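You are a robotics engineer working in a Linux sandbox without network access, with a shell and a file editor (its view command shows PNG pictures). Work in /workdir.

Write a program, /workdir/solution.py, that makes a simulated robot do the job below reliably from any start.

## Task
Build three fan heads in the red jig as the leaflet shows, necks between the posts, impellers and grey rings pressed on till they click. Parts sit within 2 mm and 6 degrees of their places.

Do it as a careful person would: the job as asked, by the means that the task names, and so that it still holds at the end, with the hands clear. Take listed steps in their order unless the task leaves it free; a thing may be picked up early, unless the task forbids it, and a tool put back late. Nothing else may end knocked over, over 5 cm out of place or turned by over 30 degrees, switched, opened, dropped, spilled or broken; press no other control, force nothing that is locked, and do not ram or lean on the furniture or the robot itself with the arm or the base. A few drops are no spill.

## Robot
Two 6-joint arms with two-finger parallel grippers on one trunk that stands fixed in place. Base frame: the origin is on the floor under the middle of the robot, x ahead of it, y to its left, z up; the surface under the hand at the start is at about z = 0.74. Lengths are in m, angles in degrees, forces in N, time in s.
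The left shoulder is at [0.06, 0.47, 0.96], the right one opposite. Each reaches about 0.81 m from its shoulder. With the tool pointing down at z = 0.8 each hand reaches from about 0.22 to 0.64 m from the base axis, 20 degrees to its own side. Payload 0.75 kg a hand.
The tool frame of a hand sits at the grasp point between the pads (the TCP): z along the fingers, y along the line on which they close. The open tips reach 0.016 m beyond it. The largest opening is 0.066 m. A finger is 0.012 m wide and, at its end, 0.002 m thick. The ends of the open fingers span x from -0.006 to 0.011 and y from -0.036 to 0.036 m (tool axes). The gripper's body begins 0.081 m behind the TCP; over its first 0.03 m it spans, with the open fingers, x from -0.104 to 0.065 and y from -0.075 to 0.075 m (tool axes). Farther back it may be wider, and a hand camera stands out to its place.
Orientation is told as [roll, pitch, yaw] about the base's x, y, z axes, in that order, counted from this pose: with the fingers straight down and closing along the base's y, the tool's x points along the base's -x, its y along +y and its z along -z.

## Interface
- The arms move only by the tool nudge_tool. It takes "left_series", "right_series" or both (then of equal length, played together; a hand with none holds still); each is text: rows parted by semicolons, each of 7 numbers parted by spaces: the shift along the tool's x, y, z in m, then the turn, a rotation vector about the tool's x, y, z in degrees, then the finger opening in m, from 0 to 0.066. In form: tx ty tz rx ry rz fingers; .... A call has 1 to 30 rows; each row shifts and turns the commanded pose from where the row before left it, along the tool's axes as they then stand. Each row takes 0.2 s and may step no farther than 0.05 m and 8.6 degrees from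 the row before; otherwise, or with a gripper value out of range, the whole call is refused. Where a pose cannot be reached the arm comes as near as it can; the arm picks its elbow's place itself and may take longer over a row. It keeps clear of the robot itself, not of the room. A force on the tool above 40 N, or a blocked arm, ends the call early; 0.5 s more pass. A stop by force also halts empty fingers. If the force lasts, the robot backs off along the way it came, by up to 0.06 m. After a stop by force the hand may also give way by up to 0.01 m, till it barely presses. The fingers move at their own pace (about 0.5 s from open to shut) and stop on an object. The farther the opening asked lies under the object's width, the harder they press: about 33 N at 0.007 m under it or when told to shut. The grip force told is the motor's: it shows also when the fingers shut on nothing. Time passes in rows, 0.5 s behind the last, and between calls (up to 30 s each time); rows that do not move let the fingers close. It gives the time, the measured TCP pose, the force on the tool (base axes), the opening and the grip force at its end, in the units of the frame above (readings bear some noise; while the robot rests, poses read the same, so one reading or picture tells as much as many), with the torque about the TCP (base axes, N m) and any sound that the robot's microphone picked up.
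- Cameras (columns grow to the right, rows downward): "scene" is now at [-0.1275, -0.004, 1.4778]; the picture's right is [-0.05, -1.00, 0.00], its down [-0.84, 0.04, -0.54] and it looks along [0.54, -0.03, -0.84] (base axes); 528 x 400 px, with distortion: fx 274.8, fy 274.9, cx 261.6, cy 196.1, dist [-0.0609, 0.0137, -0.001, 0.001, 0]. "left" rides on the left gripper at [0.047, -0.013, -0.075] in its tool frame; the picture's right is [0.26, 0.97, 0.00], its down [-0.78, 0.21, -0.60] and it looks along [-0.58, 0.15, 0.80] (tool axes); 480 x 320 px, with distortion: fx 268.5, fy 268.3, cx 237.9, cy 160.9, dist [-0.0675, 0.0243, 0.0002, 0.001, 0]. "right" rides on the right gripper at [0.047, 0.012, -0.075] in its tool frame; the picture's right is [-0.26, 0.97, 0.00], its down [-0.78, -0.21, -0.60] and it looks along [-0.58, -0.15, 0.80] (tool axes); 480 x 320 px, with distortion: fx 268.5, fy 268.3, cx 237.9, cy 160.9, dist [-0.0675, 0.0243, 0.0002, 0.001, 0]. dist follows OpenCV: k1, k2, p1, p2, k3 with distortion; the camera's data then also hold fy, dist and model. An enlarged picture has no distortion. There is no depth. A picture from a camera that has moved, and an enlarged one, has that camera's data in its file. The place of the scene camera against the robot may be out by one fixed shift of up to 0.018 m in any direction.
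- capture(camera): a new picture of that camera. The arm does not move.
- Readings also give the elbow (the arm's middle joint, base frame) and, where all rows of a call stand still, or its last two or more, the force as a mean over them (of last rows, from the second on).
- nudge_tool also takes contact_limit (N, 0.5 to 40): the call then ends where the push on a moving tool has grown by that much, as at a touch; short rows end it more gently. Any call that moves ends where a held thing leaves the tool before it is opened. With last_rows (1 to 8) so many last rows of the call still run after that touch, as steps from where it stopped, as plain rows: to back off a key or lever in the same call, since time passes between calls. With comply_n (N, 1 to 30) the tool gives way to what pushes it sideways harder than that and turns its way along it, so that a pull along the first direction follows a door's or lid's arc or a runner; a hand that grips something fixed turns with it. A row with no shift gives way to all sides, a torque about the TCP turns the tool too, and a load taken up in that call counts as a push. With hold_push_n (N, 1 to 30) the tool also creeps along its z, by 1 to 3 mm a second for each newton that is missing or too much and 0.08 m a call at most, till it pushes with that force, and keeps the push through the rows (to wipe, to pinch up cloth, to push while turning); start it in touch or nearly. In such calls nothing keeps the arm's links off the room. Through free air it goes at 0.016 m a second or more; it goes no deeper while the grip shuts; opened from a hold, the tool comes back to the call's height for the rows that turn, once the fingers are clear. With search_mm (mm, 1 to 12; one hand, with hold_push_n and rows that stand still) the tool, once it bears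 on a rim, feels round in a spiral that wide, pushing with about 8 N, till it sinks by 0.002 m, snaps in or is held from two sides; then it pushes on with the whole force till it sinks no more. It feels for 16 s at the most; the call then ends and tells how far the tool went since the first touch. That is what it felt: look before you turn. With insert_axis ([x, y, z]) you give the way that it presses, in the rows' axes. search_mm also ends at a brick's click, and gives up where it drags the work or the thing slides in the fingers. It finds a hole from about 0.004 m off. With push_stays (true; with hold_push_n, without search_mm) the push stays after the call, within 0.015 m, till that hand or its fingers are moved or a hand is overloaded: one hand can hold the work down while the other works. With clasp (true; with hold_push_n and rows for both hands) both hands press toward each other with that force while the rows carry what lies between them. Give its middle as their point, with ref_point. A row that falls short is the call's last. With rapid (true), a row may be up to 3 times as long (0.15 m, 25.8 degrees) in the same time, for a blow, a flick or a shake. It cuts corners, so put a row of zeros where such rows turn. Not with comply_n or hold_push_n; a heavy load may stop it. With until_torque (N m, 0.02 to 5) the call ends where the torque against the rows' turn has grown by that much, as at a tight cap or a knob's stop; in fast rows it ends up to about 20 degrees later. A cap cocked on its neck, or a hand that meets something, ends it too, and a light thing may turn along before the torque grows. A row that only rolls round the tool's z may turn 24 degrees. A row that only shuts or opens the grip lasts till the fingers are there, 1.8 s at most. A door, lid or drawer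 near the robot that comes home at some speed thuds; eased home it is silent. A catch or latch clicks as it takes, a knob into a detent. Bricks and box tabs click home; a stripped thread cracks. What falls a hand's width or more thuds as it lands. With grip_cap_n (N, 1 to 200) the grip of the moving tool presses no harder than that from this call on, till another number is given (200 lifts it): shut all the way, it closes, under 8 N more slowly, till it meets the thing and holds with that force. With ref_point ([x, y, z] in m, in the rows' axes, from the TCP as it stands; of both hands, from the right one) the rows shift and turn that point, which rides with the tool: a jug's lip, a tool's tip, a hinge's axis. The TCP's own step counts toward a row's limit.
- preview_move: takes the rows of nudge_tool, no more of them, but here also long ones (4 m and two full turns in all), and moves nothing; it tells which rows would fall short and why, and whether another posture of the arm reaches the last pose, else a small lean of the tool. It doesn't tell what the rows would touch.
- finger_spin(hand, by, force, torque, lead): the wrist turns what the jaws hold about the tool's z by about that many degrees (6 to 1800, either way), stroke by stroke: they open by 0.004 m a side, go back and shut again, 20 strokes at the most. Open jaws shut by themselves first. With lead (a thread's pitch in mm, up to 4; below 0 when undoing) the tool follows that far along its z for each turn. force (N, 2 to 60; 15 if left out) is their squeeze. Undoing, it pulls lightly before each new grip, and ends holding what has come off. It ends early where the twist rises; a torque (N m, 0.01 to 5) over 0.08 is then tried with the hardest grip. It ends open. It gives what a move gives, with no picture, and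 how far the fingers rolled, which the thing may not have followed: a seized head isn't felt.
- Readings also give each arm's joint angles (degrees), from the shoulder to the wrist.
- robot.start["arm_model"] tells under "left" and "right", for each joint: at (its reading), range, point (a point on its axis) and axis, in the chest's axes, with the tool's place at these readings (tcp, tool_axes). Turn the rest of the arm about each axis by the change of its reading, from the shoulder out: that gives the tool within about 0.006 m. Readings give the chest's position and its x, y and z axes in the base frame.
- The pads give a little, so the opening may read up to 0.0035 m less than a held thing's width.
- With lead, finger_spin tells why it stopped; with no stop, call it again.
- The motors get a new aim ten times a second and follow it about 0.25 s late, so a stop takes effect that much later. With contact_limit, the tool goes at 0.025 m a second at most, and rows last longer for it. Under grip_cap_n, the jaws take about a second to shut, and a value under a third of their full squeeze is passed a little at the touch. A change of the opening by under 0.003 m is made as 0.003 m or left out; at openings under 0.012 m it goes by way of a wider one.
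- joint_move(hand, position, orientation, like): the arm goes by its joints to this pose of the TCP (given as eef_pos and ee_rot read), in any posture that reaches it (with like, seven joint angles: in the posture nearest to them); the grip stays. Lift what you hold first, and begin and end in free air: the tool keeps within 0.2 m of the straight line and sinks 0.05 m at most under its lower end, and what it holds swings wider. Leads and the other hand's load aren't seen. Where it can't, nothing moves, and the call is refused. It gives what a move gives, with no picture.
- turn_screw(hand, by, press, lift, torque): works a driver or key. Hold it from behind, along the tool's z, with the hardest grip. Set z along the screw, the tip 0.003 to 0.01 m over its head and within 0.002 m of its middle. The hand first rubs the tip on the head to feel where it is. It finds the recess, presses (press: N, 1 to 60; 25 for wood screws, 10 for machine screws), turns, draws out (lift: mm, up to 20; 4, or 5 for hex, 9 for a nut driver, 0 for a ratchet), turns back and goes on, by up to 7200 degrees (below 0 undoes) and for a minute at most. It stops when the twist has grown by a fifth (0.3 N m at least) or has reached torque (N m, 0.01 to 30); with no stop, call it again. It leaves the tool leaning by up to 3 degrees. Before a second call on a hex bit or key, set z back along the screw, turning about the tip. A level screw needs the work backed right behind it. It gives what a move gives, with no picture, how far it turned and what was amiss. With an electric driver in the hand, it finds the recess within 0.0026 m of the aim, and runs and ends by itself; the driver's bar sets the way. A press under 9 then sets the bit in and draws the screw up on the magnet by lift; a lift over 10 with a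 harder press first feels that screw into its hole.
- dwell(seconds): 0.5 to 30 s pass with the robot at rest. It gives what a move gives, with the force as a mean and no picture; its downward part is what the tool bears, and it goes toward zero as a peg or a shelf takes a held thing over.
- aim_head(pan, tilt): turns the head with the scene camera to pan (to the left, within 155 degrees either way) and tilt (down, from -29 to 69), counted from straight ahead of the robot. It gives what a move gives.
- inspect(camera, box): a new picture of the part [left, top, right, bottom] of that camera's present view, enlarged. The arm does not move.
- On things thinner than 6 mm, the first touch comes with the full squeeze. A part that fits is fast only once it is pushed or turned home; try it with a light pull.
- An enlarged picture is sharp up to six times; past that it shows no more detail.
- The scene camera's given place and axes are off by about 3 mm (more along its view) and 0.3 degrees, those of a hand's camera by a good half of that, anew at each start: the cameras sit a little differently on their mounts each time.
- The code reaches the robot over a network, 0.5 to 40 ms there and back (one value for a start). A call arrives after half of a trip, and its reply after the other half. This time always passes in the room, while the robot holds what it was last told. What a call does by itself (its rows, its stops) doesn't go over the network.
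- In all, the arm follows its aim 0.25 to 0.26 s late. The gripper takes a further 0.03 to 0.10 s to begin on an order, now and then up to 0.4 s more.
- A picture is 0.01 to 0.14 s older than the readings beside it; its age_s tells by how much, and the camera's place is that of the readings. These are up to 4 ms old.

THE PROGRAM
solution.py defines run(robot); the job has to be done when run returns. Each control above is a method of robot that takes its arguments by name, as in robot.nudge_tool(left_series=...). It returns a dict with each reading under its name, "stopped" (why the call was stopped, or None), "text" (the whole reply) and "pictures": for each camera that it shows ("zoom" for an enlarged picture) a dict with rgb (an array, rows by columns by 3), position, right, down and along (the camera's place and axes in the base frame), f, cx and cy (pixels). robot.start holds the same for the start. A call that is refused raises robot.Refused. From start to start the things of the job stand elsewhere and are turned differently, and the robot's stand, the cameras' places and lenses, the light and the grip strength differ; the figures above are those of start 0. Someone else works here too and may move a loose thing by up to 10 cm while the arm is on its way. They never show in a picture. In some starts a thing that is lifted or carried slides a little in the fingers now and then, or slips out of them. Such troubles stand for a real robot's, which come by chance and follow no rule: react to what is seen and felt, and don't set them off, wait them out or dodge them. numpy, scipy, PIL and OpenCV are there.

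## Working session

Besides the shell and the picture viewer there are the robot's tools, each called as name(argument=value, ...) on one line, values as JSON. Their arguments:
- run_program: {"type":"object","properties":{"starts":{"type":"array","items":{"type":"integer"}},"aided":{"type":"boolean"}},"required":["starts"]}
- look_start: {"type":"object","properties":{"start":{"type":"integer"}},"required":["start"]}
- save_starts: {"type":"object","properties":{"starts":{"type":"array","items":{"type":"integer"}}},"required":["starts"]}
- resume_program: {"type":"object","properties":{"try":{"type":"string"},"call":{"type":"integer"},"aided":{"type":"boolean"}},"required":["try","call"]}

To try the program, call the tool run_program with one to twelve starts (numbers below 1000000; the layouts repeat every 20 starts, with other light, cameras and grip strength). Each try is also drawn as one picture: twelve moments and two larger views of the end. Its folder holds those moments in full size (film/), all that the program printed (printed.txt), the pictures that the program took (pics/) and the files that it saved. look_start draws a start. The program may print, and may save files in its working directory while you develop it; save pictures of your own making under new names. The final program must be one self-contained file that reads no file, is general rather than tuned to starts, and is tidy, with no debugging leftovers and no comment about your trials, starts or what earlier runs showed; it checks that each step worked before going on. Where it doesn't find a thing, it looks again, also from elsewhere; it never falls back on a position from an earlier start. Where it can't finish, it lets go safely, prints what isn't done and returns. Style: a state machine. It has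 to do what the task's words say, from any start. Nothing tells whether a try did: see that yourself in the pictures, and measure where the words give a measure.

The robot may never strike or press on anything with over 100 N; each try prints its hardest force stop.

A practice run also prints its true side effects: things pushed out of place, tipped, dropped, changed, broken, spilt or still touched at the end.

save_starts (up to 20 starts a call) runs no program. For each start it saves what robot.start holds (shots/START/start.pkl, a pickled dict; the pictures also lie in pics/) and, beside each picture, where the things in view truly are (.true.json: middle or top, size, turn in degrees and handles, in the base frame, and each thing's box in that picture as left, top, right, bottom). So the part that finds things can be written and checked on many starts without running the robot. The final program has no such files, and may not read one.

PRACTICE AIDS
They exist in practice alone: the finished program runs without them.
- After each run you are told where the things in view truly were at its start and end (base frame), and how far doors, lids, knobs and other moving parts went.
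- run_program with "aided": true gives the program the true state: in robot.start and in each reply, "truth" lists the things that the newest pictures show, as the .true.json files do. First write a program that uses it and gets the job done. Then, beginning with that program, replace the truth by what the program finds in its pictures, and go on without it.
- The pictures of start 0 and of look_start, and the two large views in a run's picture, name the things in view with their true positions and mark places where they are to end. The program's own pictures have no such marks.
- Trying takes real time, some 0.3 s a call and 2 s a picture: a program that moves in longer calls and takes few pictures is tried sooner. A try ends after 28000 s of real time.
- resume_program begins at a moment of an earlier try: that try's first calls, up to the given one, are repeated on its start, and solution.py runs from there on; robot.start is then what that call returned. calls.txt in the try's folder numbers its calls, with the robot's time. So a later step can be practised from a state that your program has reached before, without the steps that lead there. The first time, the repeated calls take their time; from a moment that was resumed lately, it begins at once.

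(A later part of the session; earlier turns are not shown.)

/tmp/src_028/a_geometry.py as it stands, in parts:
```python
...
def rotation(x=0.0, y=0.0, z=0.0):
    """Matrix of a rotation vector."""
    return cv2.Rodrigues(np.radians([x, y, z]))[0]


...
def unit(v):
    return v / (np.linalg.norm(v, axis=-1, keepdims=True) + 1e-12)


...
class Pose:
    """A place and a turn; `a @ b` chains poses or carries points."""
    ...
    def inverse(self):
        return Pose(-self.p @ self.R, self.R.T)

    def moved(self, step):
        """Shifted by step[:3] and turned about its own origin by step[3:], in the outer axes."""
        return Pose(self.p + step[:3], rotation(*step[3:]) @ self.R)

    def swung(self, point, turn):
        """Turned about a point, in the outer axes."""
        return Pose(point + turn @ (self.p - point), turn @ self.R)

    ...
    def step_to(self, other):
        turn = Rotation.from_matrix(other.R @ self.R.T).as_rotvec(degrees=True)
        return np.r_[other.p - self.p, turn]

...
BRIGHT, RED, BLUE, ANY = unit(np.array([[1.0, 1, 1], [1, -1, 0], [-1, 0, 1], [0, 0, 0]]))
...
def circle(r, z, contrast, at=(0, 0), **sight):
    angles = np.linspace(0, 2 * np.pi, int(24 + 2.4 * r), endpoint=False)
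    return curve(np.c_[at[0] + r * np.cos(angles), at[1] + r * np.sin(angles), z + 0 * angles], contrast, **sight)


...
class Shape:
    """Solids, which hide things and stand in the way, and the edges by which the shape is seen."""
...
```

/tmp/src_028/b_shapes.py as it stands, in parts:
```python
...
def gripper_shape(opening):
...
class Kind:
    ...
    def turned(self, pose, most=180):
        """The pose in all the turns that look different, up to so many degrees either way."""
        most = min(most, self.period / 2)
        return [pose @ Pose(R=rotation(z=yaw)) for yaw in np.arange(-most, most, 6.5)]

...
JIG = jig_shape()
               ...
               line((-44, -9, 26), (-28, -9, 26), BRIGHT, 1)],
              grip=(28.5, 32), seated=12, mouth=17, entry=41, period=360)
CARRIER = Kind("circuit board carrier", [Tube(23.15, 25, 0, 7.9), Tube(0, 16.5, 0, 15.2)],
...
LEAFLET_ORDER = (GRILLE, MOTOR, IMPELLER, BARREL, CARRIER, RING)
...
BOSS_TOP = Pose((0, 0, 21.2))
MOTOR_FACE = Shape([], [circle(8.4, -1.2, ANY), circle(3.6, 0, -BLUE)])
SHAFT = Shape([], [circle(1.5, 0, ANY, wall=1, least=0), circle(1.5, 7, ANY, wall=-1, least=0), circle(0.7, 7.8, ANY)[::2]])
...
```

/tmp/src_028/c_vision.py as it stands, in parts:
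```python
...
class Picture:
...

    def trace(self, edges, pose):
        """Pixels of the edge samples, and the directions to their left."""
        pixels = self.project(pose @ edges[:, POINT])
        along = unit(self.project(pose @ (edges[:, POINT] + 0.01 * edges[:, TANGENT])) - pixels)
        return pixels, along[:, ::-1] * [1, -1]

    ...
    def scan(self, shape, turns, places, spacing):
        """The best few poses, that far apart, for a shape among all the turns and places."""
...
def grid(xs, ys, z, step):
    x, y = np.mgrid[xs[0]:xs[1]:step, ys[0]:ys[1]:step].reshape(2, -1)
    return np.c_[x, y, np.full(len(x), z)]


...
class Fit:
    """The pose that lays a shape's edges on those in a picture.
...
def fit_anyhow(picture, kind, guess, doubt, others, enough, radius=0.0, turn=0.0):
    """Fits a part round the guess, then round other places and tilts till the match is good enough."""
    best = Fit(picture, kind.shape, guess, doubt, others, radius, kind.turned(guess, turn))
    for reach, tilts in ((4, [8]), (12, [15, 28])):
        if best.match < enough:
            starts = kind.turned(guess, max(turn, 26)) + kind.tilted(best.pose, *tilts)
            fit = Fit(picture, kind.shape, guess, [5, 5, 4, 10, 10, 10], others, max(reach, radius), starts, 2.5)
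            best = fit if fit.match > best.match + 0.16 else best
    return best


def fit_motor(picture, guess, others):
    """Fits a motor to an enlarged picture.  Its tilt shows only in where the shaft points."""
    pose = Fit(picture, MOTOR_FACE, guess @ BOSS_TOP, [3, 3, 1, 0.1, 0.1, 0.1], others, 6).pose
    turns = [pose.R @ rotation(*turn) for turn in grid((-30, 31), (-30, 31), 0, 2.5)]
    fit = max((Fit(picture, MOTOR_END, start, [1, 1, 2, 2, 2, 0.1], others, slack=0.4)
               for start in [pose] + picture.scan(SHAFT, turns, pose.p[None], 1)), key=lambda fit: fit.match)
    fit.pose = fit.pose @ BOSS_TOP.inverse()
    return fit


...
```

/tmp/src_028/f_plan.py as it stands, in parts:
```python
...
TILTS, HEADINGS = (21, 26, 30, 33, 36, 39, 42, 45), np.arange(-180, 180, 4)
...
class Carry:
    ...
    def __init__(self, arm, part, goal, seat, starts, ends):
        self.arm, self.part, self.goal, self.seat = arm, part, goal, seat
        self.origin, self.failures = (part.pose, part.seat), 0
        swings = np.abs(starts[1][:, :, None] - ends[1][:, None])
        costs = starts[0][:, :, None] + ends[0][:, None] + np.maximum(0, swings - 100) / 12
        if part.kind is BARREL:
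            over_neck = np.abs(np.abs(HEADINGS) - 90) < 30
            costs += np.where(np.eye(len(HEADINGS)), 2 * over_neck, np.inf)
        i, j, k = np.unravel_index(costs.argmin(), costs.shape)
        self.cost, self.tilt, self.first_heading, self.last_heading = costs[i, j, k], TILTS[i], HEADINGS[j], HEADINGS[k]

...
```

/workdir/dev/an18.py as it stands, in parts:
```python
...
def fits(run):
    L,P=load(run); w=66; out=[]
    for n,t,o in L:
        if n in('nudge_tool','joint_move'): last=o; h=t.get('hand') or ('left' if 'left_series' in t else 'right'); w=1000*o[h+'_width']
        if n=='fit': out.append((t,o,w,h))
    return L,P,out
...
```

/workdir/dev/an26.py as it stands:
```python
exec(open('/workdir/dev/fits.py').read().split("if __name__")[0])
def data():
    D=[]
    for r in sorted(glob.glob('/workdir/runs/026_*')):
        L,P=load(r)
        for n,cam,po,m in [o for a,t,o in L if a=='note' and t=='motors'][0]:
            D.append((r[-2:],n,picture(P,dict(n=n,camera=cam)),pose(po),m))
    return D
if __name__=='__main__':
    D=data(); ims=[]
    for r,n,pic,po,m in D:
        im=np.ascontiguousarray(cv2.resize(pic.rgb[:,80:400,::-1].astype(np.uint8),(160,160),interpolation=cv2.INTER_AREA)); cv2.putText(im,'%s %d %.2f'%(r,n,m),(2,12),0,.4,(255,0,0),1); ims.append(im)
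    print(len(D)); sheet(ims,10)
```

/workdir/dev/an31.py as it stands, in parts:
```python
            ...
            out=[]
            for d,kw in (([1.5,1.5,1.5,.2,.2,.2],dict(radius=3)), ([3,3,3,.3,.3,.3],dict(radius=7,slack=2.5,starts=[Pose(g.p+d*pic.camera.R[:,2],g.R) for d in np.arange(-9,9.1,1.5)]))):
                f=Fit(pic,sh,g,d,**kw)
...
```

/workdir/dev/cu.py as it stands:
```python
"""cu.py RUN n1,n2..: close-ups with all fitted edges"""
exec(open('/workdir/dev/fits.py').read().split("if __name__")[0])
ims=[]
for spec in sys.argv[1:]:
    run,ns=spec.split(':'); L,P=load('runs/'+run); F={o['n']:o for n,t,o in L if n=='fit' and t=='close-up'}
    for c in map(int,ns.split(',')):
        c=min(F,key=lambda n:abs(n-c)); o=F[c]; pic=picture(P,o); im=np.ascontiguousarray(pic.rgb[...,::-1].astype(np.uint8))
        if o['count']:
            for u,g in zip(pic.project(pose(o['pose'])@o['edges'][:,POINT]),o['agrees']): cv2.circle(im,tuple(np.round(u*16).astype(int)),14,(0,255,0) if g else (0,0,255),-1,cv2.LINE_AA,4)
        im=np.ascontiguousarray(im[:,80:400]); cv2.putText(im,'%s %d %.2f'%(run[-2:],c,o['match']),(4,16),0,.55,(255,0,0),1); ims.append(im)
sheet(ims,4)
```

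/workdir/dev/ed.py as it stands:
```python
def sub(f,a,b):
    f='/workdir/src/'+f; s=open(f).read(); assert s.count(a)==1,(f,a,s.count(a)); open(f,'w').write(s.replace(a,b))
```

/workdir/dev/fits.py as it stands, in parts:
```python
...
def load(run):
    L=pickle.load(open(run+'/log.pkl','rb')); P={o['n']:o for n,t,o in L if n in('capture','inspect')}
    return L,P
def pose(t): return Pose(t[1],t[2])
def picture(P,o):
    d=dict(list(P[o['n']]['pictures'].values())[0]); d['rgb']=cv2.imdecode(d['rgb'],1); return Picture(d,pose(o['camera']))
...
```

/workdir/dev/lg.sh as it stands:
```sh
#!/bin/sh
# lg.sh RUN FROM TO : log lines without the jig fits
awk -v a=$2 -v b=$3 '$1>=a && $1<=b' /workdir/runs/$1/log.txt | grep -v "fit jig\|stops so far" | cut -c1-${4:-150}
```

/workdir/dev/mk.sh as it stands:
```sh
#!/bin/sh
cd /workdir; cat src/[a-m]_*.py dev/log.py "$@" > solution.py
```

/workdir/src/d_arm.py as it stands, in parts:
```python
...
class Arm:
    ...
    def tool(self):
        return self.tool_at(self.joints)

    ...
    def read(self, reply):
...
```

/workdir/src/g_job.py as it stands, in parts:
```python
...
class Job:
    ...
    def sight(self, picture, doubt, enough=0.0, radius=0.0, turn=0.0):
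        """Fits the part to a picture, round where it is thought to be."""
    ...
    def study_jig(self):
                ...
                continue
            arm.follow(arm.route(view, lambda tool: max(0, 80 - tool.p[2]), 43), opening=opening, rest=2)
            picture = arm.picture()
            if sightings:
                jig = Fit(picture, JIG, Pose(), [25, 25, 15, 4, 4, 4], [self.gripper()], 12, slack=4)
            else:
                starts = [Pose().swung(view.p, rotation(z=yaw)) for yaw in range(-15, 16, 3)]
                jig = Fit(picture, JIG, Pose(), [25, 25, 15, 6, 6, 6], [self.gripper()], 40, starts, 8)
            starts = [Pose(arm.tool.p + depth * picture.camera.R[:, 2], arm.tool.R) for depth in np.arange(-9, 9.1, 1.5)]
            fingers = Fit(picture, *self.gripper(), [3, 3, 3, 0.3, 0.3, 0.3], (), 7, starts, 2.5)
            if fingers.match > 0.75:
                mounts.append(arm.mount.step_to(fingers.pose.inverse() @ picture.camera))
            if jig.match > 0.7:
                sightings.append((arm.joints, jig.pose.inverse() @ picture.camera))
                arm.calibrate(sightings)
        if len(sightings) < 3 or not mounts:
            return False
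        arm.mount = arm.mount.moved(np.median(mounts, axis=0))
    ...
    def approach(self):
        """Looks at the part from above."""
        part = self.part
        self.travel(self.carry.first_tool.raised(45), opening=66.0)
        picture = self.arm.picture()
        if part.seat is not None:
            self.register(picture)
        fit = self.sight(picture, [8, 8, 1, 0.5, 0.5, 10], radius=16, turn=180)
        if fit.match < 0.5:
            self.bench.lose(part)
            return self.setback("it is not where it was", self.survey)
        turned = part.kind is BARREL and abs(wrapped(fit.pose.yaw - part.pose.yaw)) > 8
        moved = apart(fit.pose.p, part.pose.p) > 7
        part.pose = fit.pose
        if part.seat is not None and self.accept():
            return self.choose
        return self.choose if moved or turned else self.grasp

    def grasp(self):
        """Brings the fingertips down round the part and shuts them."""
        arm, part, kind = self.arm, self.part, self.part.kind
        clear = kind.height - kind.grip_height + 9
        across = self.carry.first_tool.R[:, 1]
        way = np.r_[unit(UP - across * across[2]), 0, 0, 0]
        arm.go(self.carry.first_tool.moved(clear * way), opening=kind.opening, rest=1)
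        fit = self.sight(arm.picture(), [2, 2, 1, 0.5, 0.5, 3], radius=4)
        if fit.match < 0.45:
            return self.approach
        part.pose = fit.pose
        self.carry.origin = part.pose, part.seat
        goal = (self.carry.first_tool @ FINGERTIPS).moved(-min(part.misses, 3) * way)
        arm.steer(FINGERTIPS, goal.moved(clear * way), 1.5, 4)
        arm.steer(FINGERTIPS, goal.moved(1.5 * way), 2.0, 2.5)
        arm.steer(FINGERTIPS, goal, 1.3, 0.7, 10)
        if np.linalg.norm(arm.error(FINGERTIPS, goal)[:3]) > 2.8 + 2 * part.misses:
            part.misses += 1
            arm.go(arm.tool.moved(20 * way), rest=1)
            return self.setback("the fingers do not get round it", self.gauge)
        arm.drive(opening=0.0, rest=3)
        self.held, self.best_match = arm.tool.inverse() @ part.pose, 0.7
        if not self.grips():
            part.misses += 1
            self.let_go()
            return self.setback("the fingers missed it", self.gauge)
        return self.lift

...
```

```bash
cd /workdir && python3 - <<'EOF'
exec(open('/workdir/dev/ed.py').read())
sub('c_vision.py','''    for reach, tilts in ((4, [8]), (12, [15, 28])):
''','''    if best.match < enough:
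        fit = Fit(picture, kind.shape, best.pose, [2, 2, 2, 1, 1, 5], others, 3, kind.turned(best.pose, 13))
        best = fit if fit.match > best.match else best
    for reach, tilts in ((4, [8]), (12, [15, 28])):
''')
sub('b_shapes.py','grip=(28.5, 32)','grip=(28.5, 27)')
sub('f_plan.py','''            over_neck = np.abs(np.abs(HEADINGS) - 90) < 30
            costs += np.where(np.eye(len(HEADINGS)), 2 * over_neck, np.inf)
''','''            clear_of_neck = np.abs(np.abs(HEADINGS) - 90) > 32
            costs += np.where(np.diag(clear_of_neck), 0, np.inf)
''')
sub('g_job.py','''        fit = self.sight(picture, [8, 8, 1, 0.5, 0.5, 10], radius=16, turn=180)
        if fit.match < 0.5:
''','''        fit = self.sight(picture, [8, 8, 1, 0.5, 0.5, 10], 0.45, 16, 180)
        if fit.match < 0.4:
''')
sub('g_job.py','''        fit = self.sight(arm.picture(), [2, 2, 1, 0.5, 0.5, 3], radius=4)
        if fit.match < 0.45:
''','''        fit = self.sight(arm.picture(), [2, 2, 1, 0.5, 0.5, 3], 0.45, 4)
        if fit.match < 0.4:
''')
EOF
cat > dev/an34.py <<'EOF'
"""refit of all sights whose first fit was poor"""
exec(open('/workdir/dev/fits.py').read().split("if __name__")[0])
np.set_printoptions(linewidth=200, suppress=True, precision=1)
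K={k.name:k for k in LEAFLET_ORDER}
ST={(8,8,1,.5,.5,10):('ap',.45,16,180),(2,2,1,.5,.5,3):('gr',.45,4,0),(.5,.5,.3,1,1,2):('wa',.58,0,0),(1,1,.5,1,1,3):('ve',.6,0,0)}
for run in sys.argv[1:]:
    try: L,P=load(run)
    except Exception as e: continue
    R={o['n']:o for n,t,o in L if n=='nudge_tool'}; F={}
    for n,t,o in L:
        if n=='fit' and t in K and t!='motor': F.setdefault((o['n'],t),[]).append(o)
    for (n,t),fs in F.items():
        o=fs[0]; st=ST.get(tuple(o['doubt']))
        if not st or o['match']>=st[1]: continue
        kind=K[t]; pic=picture(P,o); name=list(P[n]['pictures'])[0]
        w=1000*R[max(k for k in R if k<n)][name+'_width']
        others=[(JIG if a=='jig' else gripper_shape(w) if a=='fingers' else K[a].shape,pose(b)) for a,b in o['others']]
        g=pose(o['guess']); b=max(fs,key=lambda o:o['match'])
        f=fit_anyhow(pic,kind,g,o['doubt'],others,*st[1:])
        d=pose(b['pose']).step_to(f.pose)
        if abs(f.match-b['match'])>.05 or np.abs(d[:5]).max()>1: print(run[5:],n,st[0],t[-6:],'%.2f'%b['match'],g.step_to(pose(b['pose'])),'-> %.2f'%f.match,g.step_to(f.pose))
EOF
OMP_NUM_THREADS=1 python3 dev/an34.py runs/02[147]* runs/028_start{52,59,76,94} | cut -c1-150
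```

```text
021_start45 402 wa barrel 0.78 [-1.3 -1.   0.2 -1.2 -0.5  0. ] -> 0.76 [-1.2 -0.3  0.4  0.3 -0.8  0.2]
021_start48 379 wa peller 0.58 [-0.2 -0.1 -0.2 -0.1  0.4  0.1] -> 0.76 [ 0.1  0.4 -2.4  0.2  0.  -0.4]
021_start48 381 wa peller 0.57 [ 0.2  0.4 -2.4  0.  -0.4 -0. ] -> 0.49 [-0.1  0.1 -0.2  0.1  0.5  0.5]
021_start49 375 wa barrel 0.80 [ 3.6 -1.8  1.5 -0.4 -2.7 -0.3] -> 0.71 [ 2.6 -1.2  1.5  0.8 -0.7 -5. ]
021_start49 458 wa barrel 0.66 [ 0.3 -1.5  1.1  0.   2.2 -6.7] -> 0.66 [ 1.2 -1.7  1.1 -0.3  0.5  8.1]
024_start56 156 wa grille 0.40 [ 2.6 -1.7  3.7 -4.4  1.   1. ] -> 0.62 [ 1.9 -0.7  0.7 -0.3 -0.4  0.5]
024_start56 158 wa grille 0.71 [ 0.5  1.5 -2.9  2.3 -4.7 -0.1] -> 0.66 [ 0.3  1.2 -2.8  0.5 -3.1  1.3]
027_start56 574 wa barrel 0.89 [-5.  -0.4  0.9 -0.7  8.8  0.2] -> 0.86 [-3.5 -0.3 -0.  -0.5  5.8  0.3]
027_start71 326 wa peller 0.65 [ 0.4  1.4 -0.4  5.1 -2.2  0.6] -> 0.61 [ 0.3  1.1  0.2  3.7 -1.4  0.7]
027_start74 945 ve y ring 0.88 [-0.4  1.6  1.1  0.2 -2.6  0.3] -> 0.87 [-0.7  1.6  0.9  0.1 -0.8 -0. ]
028_start59 156 wa grille 0.24 [ 0.   0.1 -0.  -0.3  1.  -0. ] -> 0.59 [ 1.3  0.4  0.8 -0.5  0.5  0.6]
028_start59 158 wa grille 0.28 [ 2.1  2.5  9.1 18.3 -3.3 -1.4] -> 0.58 [ 1.3  0.4  0.8 -0.4  0.6 -0.1]
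028_start59 604 wa barrel 0.27 [ 13.8  -1.2  -2.  -12.3 -16.8  -1.4] -> 0.12 [ 0.8  0.8  1.  -0.1  0.3 -2.3]
028_start59 722 wa barrel 0.76 [-0.9  2.5  1.2  2.   1.4 -0.7] -> 0.76 [-0.7  1.6  1.4 -0.   0.8 -1. ]
028_start94 89 wa grille 0.58 [ 0.4  1.2 -0.   0.7 -0.4  0.1] -> 0.78 [ 0.5  1.4 -0.   0.6 -0.2 -0.2]
```

```bash
cd /workdir && sed -i 's/best.pose, \[2, 2, 2, 1, 1, 5\], others/best.pose, [3, 3, 2, 4, 4, 8], others/' src/c_vision.py && OMP_NUM_THREADS=1 python3 dev/an34.py runs/02[147]* runs/028_start{52,59,76,94} | cut -c1-150;  OMP_NUM_THREADS=1 python3 dev/an34.py runs/028_start60 | grep " ap " | cut -c1-150 | awk '{print $5, $(NF-6), $(NF-7)}' | tr '\n' ';'
```

```text
021_start48 379 wa peller 0.58 [-0.2 -0.1 -0.2 -0.1  0.4  0.1] -> 0.75 [ 0.2  0.4 -2.5  0.4 -0.2 -0.4]
021_start48 381 wa peller 0.57 [ 0.2  0.4 -2.4  0.  -0.4 -0. ] -> 0.51 [ 0.3 -0.5 -1.7 -2.4 -0.5 -4.1]
021_start49 375 wa barrel 0.80 [ 3.6 -1.8  1.5 -0.4 -2.7 -0.3] -> 0.71 [ 2.8 -1.4  1.5  0.5 -1.1 -5.3]
024_start56 156 wa grille 0.40 [ 2.6 -1.7  3.7 -4.4  1.   1. ] -> 0.62 [ 1.8 -0.7  0.6 -0.  -0.3  1. ]
027_start74 139 gr grille 0.06 [ 4.5 -0.7  0.2 -0.   0.1  0.1] -> 0.07 [ 6.3 -1.1 -0.2 -1.8  0.3 -1.1]
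027_start74 141 ap grille 0.08 [ 6.4 -1.4  0.2 -0.  -0.   0.5] -> 0.10 [ 6.2 -1.6  0.9 -2.1 -0.   0.7]
027_start74 697 wa barrel 0.83 [  3.1  -6.9   0.9 -11.1  -5.6  -1.9] -> 0.73 [ 2.  -5.8  0.1 -8.7 -3.2 -1.5]
028_start59 156 wa grille 0.24 [ 0.   0.1 -0.  -0.3  1.  -0. ] -> 0.58 [ 1.3  0.4  0.9 -0.5  0.3  0.7]
028_start59 158 wa grille 0.28 [ 2.1  2.5  9.1 18.3 -3.3 -1.4] -> 0.58 [ 1.3  0.4  0.8 -0.4  0.4 -0.3]
028_start59 604 wa barrel 0.27 [ 13.8  -1.2  -2.  -12.3 -16.8  -1.4] -> 0.12 [ 2.2  1.2  1.1  0.9 -2.6 -2.7]
028_start94 89 wa grille 0.58 [ 0.4  1.2 -0.   0.7 -0.4  0.1] -> 0.77 [ 0.5  1.4 -0.   0.5 -0.2 -0.7]
0.27 0.80 ->;0.29 0.75 ->;0.31 0.66 ->;0.34 0.55 ->;0.32 0.72 ->;0.35 0.39 ->;0.31 0.38 ->;0.37 0.73 ->;0.32 0.72 ->;0.30 0.72 ->;0.33 0.42 ->;0.31 0.73 ->;0.28 0.74 ->;0.32 0.71 ->;0.21 0.39 ->;0.31 0.35 ->;0.27 0.72 ->;0.34 0.43 ->;0.28 0.74 ->;0.35 0.64 ->;0.30 0.76 ->;0.30 0.60 ->;
```

```bash
cd /workdir && python3 - <<'EOF'
exec(open('/workdir/dev/ed.py').read())
sub('c_vision.py','''    if best.match < enough:
        fit = Fit(picture, kind.shape, best.pose, [3, 3, 2, 4, 4, 8], others, 3, kind.turned(best.pose, 13))
        best = fit if fit.match > best.match else best
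''','''    if best.match < max(enough, 0.5):
        fit = Fit(picture, kind.shape, best.pose, [3, 3, 2, 4, 4, 8], others, 3, kind.turned(best.pose, 13))
        best = fit if fit.match > best.match + 0.08 else best
''')
sub('g_job.py','[8, 8, 1, 0.5, 0.5, 10], 0.45, 16, 180)','[8, 8, 1, 0.5, 0.5, 10], radius=16, turn=180)')
sub('g_job.py','[2, 2, 1, 0.5, 0.5, 3], 0.45, 4)','[2, 2, 1, 0.5, 0.5, 3], radius=4)')
EOF
sh dev/lg.sh 028_start94 268 292 150; python3 dev/cu.py 028_start94:272,275
```

```text
 268   345       fit boss 0.71/76 [-0.  -0.1 -1.6 -0.   0.  -0. ]
 268   345       fit close-up 0.66/116 [-0.   0.  -0.1 -1.  -1.2  0. ]
 268   345       fit close-up 0.66/116 [-0.   0.  -0.1 -1.  -1.2  0. ]
 281   356 ### SETBACK the fingers missed it
 281   356 GAUGE
 285   372       fit motor 0.83/63 [ 3.9 -3.5 -0.   1.   0.5 -0.2]
 286   372       fit boss 1.00/76 [-1.2  0.3 -4.5  0.  -0.   0. ]
 286   372       fit close-up 0.95/116 [-0.1  0.  -0.2  0.4 -0.8  0. ]
 286   372       fit close-up 0.95/116 [-0.1  0.  -0.2  0.4 -0.8  0. ]
 288   375       fit motor 0.89/62 [ 2.6 -3.2 -6.3  0.   1.4 -0. ]
 289   375       fit boss 1.00/76 [-0.4 -0.1  1.7  0.  -0.   0. ]
 289   375       fit close-up 0.95/116 [-0.  -0.  -0.   1.3 -1.5  0. ]
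 289   375       fit close-up 0.96/116 [-0.  -0.  -0.  -1.   1.2  0. ]
 291   377       fit motor 0.94/68 [ 2.5 -2.4 -6.2  1.   1.1 -4.1]
 292   377       fit boss 1.00/76 [-0.4 -0.5  1.7  0.  -0.  -0. ]
 292   377       fit close-up 0.93/116 [ 0.   0.  -0.1  0.2 -1.2 -0. ]
 292   377       fit close-up 0.93/116 [ 0.   0.  -0.1  0.2 -1.2 -0. ]
 292   377    POSE gauge motor [ -15.2 -465.7   -6.4] tilt 0 yaw -5 True None False
 292   377 SEARCH
 292   377 APPROACH right motor [ -15.2 -465.7   -6.4] seat 2 t26 h-24/8 c5
```

```bash
cd /workdir && sh dev/lg.sh 028_start94 255 268 150; grep "FOUND" runs/028_start94/log.txt | head -1; python3 dev/cu.py 028_start94:265,268
```

```text
 255   332       fit boss 0.95/65 [-0.1 -0.2  0.1  0.   0.  -0. ]
 255   332       fit close-up 0.93/105 [-0.   0.  -0.   0.2 -0.1 -0. ]
 255   332       fit close-up 0.93/105 [-0.   0.  -0.   0.2 -0.1 -0. ]
 255   332     watch True slide [ 0.1 -0.   0.  -0.  -0.2  0. ] at [ 0.1  0.8  0.5  0.1 -0.2 -0.1] f [-5.5 -4.1  5.3]
 255   332 SETTLE
 256   333     push 7 f [4.8 6.8 9.6]
 257   334     push 1 f [ 1.  -0.6  4.9]
 257   334 RELEASE
 260   338 VERIFY
 261   338       fit motor 0.81/63 [-0.2 -0.2 -0.1  0.1 -0.   0.1]
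 262   338       fit boss 0.97/76 [0.1 0.1 0.3 0.  0.  0. ]
 262   338       fit close-up 0.92/116 [-0.   0.  -0.   0.   0.1  0. ]
 262   338       fit close-up 0.92/116 [-0.   0.  -0.   0.   0.1  0. ]
 262   338    SEATED motor 1 True [ 0.  -0.6  0. ]
 262   338 APPROACH right motor [ -16.4 -463.3   -6.4] seat 2 t26 h-24/8 c5
 264   344       fit motor 0.63/63 [-1.2  1.   0.1  0.  -0.  -4.6]
 265   344       fit boss 0.59/76 [-0.5 -0.3  5.2 -0.   0.   0. ]
 265   344       fit close-up 0.66/116 [-0.1  0.   0.9 -0.4  1.5 -0. ]
 265   344       fit close-up 0.66/116 [-0.1  0.   1.  -0.3 -0.8 -0. ]
 265   344 GRASP
 267   345       fit motor 0.80/66 [ 0.4  0.2  0.2  0.1  0.  -0.1]
 268   345       fit boss 0.71/76 [-0.  -0.1 -1.6 -0.   0.  -0. ]
 268   345       fit close-up 0.66/116 [-0.   0.  -0.1 -1.  -1.2  0. ]
 268   345       fit close-up 0.66/116 [-0.   0.  -0.1 -1.  -1.2  0. ]
  46    92    FOUND 18 Counter({'ring': 3, 'ille': 3, 'rier': 3, 'rrel': 3, 'otor': 3, 'ller': 3}) [('grey ring', array([ 74., 442.,  -6.])), ('grey ring', array([ 66., 266.,  -6.]))]
```

View /tmp/a.png

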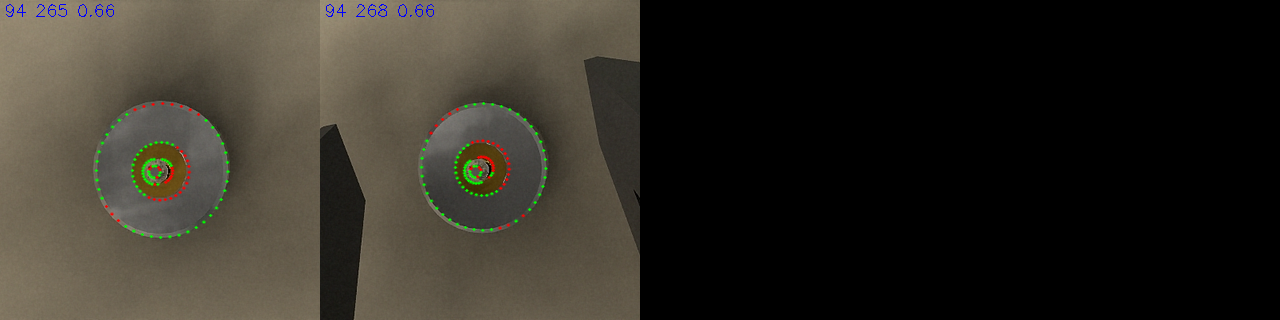

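```bash
cd /workdir && cat dev/an28.py dev/cu.py
```

```text
"""motor close-up fit on all logged close-ups, from wrong guesses"""
exec(open('/workdir/dev/an26.py').read().split("if __name__=='__main__':\n    D=")[0])
import os
FACE_ = Shape([], [circle(8.4, -1.2, ANY), circle(3.6, 0, -BLUE)])
def new(picture, guess, others=(), V=0):
    pose = Fit(picture, FACE_, guess @ BOSS_TOP, [3, 3, 1, 0.1, 0.1, 0.1], others, 6, slack=1.3 if V<2 else .6).pose
    turns = [pose.R @ rotation(*turn) for turn in grid((-30, 31), (-30, 31), 0, 2.5)]
    starts = [pose] + picture.scan(SHAFT if V!=1 else MOTOR_END, turns, pose.p[None], 1)
    fit = max((Fit(picture, MOTOR_END, start, [1, 1, 2, 2, 2, 0.1], others, slack=0.4) for start in starts), key=lambda fit: fit.match)
    fit.pose = fit.pose @ BOSS_TOP.inverse()
    return fit
if not os.path.exists('/tmp/cu.pkl'):
    D=[(r,n,pic,po) for r,n,pic,po,m in data() if m>.5]
    for r in sorted(glob.glob('runs/027*')):
        L,P=load(r)
        for a,t,o in L:
            if a=='fit' and t=='boss': D.append((r[-2:],o['n'],picture(P,o),pose(o['guess'])@BOSS_TOP.inverse()))
    E=[]
    for r,n,pic,po in D:
        f=max((new(pic,g,V=V) for g in (po,Pose((po@BOSS_TOP).p)@BOSS_TOP.inverse()) for V in (0,1)),key=lambda f:f.match)
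        pic.rgb=pic.rgb.astype(np.uint8); E.append((r,n,pic,po,f.pose,f.match))
    pickle.dump(E,open('/tmp/cu.pkl','wb'))
    print('ref',np.percentile([e[5] for e in E],[0,1,5,25,50]),[(e[0],e[1],round(e[4].tilt),round(e[5],2)) for e in E if e[4].tilt>4 or e[5]<.7])
for V in map(int,sys.argv[1:]):
    rng=np.random.default_rng(0); bad=[[],[]]; good=[]
    for r,n,pic,po,ref,m in pickle.load(open('/tmp/cu.pkl','rb')):
        pic.rgb=pic.rgb.astype(np.float32)
        for k in range(2):
            g=ref.swung(ref@(0,0,16.3),rotation(*rng.normal(size=2)*10)).moved(np.r_[rng.normal(size=3)*(1.5,1.5,2),0,0,0]) if k else po
            f=new(pic,g,V=V) if V<9 else fit_motor(pic,g,()); e=ref.step_to(f.pose)
            if np.hypot(*e[3:5])>2 or abs(e[2])>1.2: bad[k].append((r,n,round(np.hypot(*e[3:5])),round(e[2],1),round(f.match,2)))
            else: good.append(f.match)
    print(V,len(bad[0]),len(bad[1]),len(good),np.percentile(good,[0,5,50]),bad[0],bad[1][:14])
"""cu.py RUN n1,n2..: close-ups with all fitted edges"""
exec(open('/workdir/dev/fits.py').read().split("if __name__")[0])
ims=[]
for spec in sys.argv[1:]:
    run,ns=spec.split(':'); L,P=load('runs/'+run); F={o['n']:o for n,t,o in L if n=='fit' and t=='close-up'}
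    for c in map(int,ns.split(',')):
        c=min(F,key=lambda n:abs(n-c)); o=F[c]; pic=picture(P,o); im=np.ascontiguousarray(pic.rgb[...,::-1].astype(np.uint8))
        if o['count']:
            for u,g in zip(pic.project(pose(o['pose'])@o['edges'][:,POINT]),o['agrees']): cv2.circle(im,tuple(np.round(u*16).astype(int)),14,(0,255,0) if g else (0,0,255),-1,cv2.LINE_AA,4)
        im=np.ascontiguousarray(im[:,80:400]); cv2.putText(im,'%s %d %.2f'%(run[-2:],c,o['match']),(4,16),0,.55,(255,0,0),1); ims.append(im)
sheet(ims,4)
```

```bash
cd /workdir && cat > dev/an35.py <<'EOF'
"""motor close-ups of runs 027/028 with other face models; z against the best-of-all reference"""
exec(open('/workdir/dev/fits.py').read().split("if __name__")[0])
import glob,os
np.set_printoptions(linewidth=200, suppress=True, precision=2)
F0=Shape([], [circle(8.4, -1.2, ANY), circle(3.6, 0, -BLUE)])
F1=Shape([], [circle(8.4, -1.2, ANY), circle(9.0,-1.8,ANY), circle(3.6, 0, -BLUE)])
def new(picture, guess, others, FACE_, END, slack=1.3, depths=()):
    g=guess@BOSS_TOP
    pose = Fit(picture, FACE_, g, [3, 3, 1, 0.1, 0.1, 0.1], others, 6, slack=slack).pose
    turns = [pose.R @ rotation(*turn) for turn in grid((-30, 31), (-30, 31), 0, 2.5)]
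    starts = [pose] + picture.scan(SHAFT, turns, pose.p[None], 1)
    fit = max((Fit(picture, END, start, [1, 1, 2, 2, 2, 0.1], others, slack=0.4) for start in starts), key=lambda fit: fit.match)
    fit.pose = fit.pose @ BOSS_TOP.inverse()
    return fit
E0=Shape([],[F0.edges,SHAFT.edges]); E1=Shape([],[F1.edges,SHAFT.edges])
if not os.path.exists('/tmp/cu2.pkl'):
    D=[]
    for r in sorted(glob.glob('runs/02[78]*')):
        L,P=load(r)
        for a,t,o in L:
            if a=='fit' and t=='boss' and o['n']<450:
                pic=picture(P,o); po=pose(o['guess'])@BOSS_TOP.inverse()
                f=max((new(pic,Pose(g.p+d*pic.camera.R[:,2],g.R),(),F0,E0,.5) for g in (Pose((po@BOSS_TOP).p)@BOSS_TOP.inverse(),po) for d in (-4,0,4)),key=lambda f:f.match)
                pic.rgb=pic.rgb.astype(np.uint8); D.append((r[-2:],o['n'],pic,po,f.pose,f.match))
    pickle.dump(D,open('/tmp/cu2.pkl','wb'))
    print(len(D),'ref',np.percentile([e[5] for e in D],[0,1,5,25,50]))
VAR=[(F0,E0,1.3),(F1,E0,1.3),(F1,E1,1.3),(F0,E0,.6),(F1,E0,.6)]
for V in map(int,sys.argv[1:]):
    rng=np.random.default_rng(0); bad=[[],[]]; good=[]; dz=[]
    for r,n,pic,po,ref,m in pickle.load(open('/tmp/cu2.pkl','rb')):
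        if m<.7: continue
        pic.rgb=pic.rgb.astype(np.float32)
        for k in range(2):
            g=ref.swung(ref@(0,0,16.3),rotation(*rng.normal(size=2)*6)).moved(np.r_[rng.normal(size=3)*(1.5,1.5,2),0,0,0]) if k else po
            f=new(pic,g,(),*VAR[V]) if V<9 else fit_motor(pic,g,()); e=ref.step_to(f.pose)
            if np.hypot(*e[3:5])>3 or abs(e[2])>1.2: bad[k].append((r,n,round(np.hypot(*e[3:5])),round(float(e[2]),1),round(float(f.match),2)))
            else: good.append(f.match); dz.append(e[2])
    print(V,len(bad[0]),len(bad[1]),len(good),np.percentile(good,[0,5,50]),np.percentile(dz,[5,50,95]),bad[0][:8],bad[1][:8],flush=True)
EOF
time OMP_NUM_THREADS=1 python3 dev/an35.py; (OMP_NUM_THREADS=1 python3 dev/an35.py 0 2 4 & OMP_NUM_THREADS=1 python3 dev/an35.py 1 3; wait)
```

```text
269 ref [0.74 0.76 0.8  0.92 0.97]
0 7 3 528 [0.74 0.8  0.97] [-0.02  0.    0.03] [('56', 215, 4, 0.0, 0.98), ('56', 234, 5, 0.0, 1.0), ('56', 244, 4, -0.0, 0.98), ('94', 265, 1, 6.3, 0.66), ('94', 268, 2, 4.8, 0.66), ('94', 297, 1, 6.3, 0.66), ('94', 300, 2, 4.8, 0.66)] [('76', 301, 3, -0.2, 0.85), ('94', 265, 1, 9.0, 0.63), ('94', 297, 1, 6.5, 0.67)]
1 4 7 527 [0.68 0.8  0.97] [-0.05 -0.01  0.02] [('56', 215, 4, 0.0, 0.98), ('56', 234, 5, -0.0, 1.0), ('56', 244, 4, -0.0, 0.98), ('56', 348, 9, 2.0, 0.62)] [('74', 240, 3, -3.3, 0.54), ('74', 389, 5, -5.0, 0.54), ('52', 259, 1, 1.5, 0.89), ('52', 266, 6, -0.4, 0.84), ('60', 380, 8, 1.6, 0.86), ('76', 301, 3, -0.2, 0.85), ('94', 333, 4, 0.4, 0.83)]
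Still running in the background as job /tmp/bash_jobs.1000/df0bc67f7d64 (pid 8893).
real	5m44.700s
user	5m38.484s
sys	0m1.830s
```

```bash
cat /tmp/bash_jobs.1000/df0bc67f7d64/stdout
```

```text
269 ref [0.74 0.76 0.8  0.92 0.97]
0 7 3 528 [0.74 0.8  0.97] [-0.02  0.    0.03] [('56', 215, 4, 0.0, 0.98), ('56', 234, 5, 0.0, 1.0), ('56', 244, 4, -0.0, 0.98), ('94', 265, 1, 6.3, 0.66), ('94', 268, 2, 4.8, 0.66), ('94', 297, 1, 6.3, 0.66), ('94', 300, 2, 4.8, 0.66)] [('76', 301, 3, -0.2, 0.85), ('94', 265, 1, 9.0, 0.63), ('94', 297, 1, 6.5, 0.67)]
1 4 7 527 [0.68 0.8  0.97] [-0.05 -0.01  0.02] [('56', 215, 4, 0.0, 0.98), ('56', 234, 5, -0.0, 1.0), ('56', 244, 4, -0.0, 0.98), ('56', 348, 9, 2.0, 0.62)] [('74', 240, 3, -3.3, 0.54), ('74', 389, 5, -5.0, 0.54), ('52', 259, 1, 1.5, 0.89), ('52', 266, 6, -0.4, 0.84), ('60', 380, 8, 1.6, 0.86), ('76', 301, 3, -0.2, 0.85), ('94', 333, 4, 0.4, 0.83)]
3 6 3 529 [0.74 0.8  0.97] [-0.02  0.    0.03] [('56', 212, 5, 1.1, 0.79), ('56', 215, 4, 0.0, 0.98), ('56', 234, 5, 0.0, 1.0), ('56', 244, 4, -0.0, 0.98), ('94', 268, 2, 4.8, 0.68), ('94', 300, 2, 5.0, 0.67)] [('74', 230, 10, 2.6, 0.51), ('60', 380, 8, 1.6, 0.85), ('76', 301, 3, -0.2, 0.85)]
2 27 24 487 [0.65 0.8  0.87] [-0.39 -0.13  0.24] [('56', 215, 4, -0.1, 0.84), ('56', 234, 5, -0.2, 0.86), ('56', 244, 4, -0.1, 0.84), ('56', 348, 9, 1.5, 0.52), ('58', 196, 1, -8.6, 0.65), ('58', 199, 2, -3.1, 0.55), ('74', 208, 2, -2.5, 0.66), ('74', 211, 1, -2.0, 0.61)] [('74', 208, 2, -2.8, 0.66), ('74', 211, 2, -2.4, 0.64), ('74', 230, 2, -4.6, 0.6), ('74', 240, 4, -4.7, 0.52), ('74', 243, 1, -4.0, 0.44), ('74', 261, 2, -2.3, 0.63), ('74', 264, 2, -2.5, 0.61), ('74', 284, 2, -2.2, 0.6)]
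4 4 4 530 [0.74 0.8  0.97] [-0.04 -0.    0.03] [('56', 215, 4, 0.0, 0.98), ('56', 234, 5, 0.0, 1.0), ('56', 244, 4, -0.0, 0.98), ('94', 300, 2, 5.0, 0.67)] [('71', 296, 1, 3.3, 0.8), ('60', 380, 8, 1.6, 0.84), ('76', 301, 3, -0.2, 0.85), ('94', 333, 4, 0.4, 0.83)]
```

```bash
cd /workdir && python3 - <<'EOF'
exec(open('/workdir/dev/ed.py').read())
sub('c_vision.py','''    pose = Fit(picture, MOTOR_FACE, guess @ BOSS_TOP, [3, 3, 1, 0.1, 0.1, 0.1], others, 6).pose
''','''    pose = max((Fit(picture, MOTOR_FACE, start, [3, 3, 1, 0.1, 0.1, 0.1], others, 6, slack=0.6)
                for start in picture.along_view(guess @ BOSS_TOP, (0, 4, -4))), key=lambda fit: fit.match).pose
''')
sub('c_vision.py','''    def trace(self, edges, pose):
''','''    def along_view(self, pose, distances):
        """The pose shifted away from the camera by each of the distances."""
        return [Pose(pose.p + distance * unit(pose.p - self.camera.p), pose.R) for distance in distances]

    def trace(self, edges, pose):
''')
sub('g_job.py','''            starts = [Pose(arm.tool.p + depth * picture.camera.R[:, 2], arm.tool.R) for depth in np.arange(-9, 9.1, 1.5)]
''','''            starts = picture.along_view(arm.tool, np.arange(-9, 9.1, 1.5))
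''')
EOF
(OMP_NUM_THREADS=1 python3 dev/an35.py 9 &
sed -i 's/starts=\[Pose(g.p+d\*pic.camera.R\[:,2\],g.R) for d in np.arange(-9,9.1,1.5)\]/starts=pic.along_view(g,np.arange(-9,9.1,1.5))/' dev/an31.py; OMP_NUM_THREADS=1 python3 dev/an31.py runs/018* runs/021_start48 runs/026_start54 runs/027_start71 runs/028_start60; wait)
```

```text
018_start39 l 6 old min 0.60 new min 0.88 [ 0.98 -3.12  0.31  4.5  -0.14 -0.07  0.15] diff 3.60 spread 0.25
018_start39 r 6 old min 0.95 new min 0.95 [ 0.97  0.52 -0.2  -2.72 -0.04 -0.19 -0.01] diff 0.10 spread 0.39
021_start48 l 6 old min 0.91 new min 0.91 [ 1.   -1.74 -0.13 -0.63  0.01 -0.09  0.14] diff 0.05 spread 0.19
021_start48 r 6 old min 0.66 new min 0.88 [ 0.95  3.1   0.14 -2.91 -0.09 -0.11  0.02] diff 1.39 spread 0.33
026_start54 l 6 old min 0.60 new min 0.88 [ 0.97  3.42 -1.21 -2.3   0.01 -0.02 -0.09] diff 1.52 spread 0.51
026_start54 r 6 old min 0.93 new min 0.93 [ 0.97 -0.67  0.46 -1.75 -0.06 -0.    0.11] diff 0.01 spread 0.47
027_start71 l 6 old min 0.49 new min 0.94 [ 0.97  1.62 -0.51 -2.65 -0.09 -0.09 -0.01] diff 0.06 spread 0.16
027_start71 r 6 old min 0.93 new min 0.93 [ 0.96  0.32 -1.29 -3.71  0.07 -0.06 -0.11] diff 0.03 spread 0.11
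028_start60 l 6 old min 0.82 new min 0.82 [ 0.96  0.05  0.99 -1.03  0.07 -0.27 -0.13] diff 0.13 spread 0.19
028_start60 r 6 old min 0.60 new min 0.94 [ 0.97  2.62  0.93 -4.44  0.04 -0.11 -0.13] diff 3.38 spread 0.16
9 6 3 529 [0.74 0.8  0.97] [-0.03 -0.    0.03] [('56', 212, 5, 1.1, 0.79), ('56', 215, 4, 0.0, 0.98), ('56', 234, 5, 0.0, 1.0), ('56', 244, 4, -0.0, 0.98), ('94', 268, 2, 4.8, 0.68), ('94', 300, 2, 5.0, 0.67)] [('59', 257, 7, 0.2, 0.83), ('60', 380, 8, 1.6, 0.85), ('76', 301, 3, -0.2, 0.85)]
```

```bash
cd /workdir && sh dev/mk.sh dev/x5.py && python3 -c "import ast;ast.parse(open('solution.py').read())" && cp -r src /tmp/src_029
```

```text
(no output)
```

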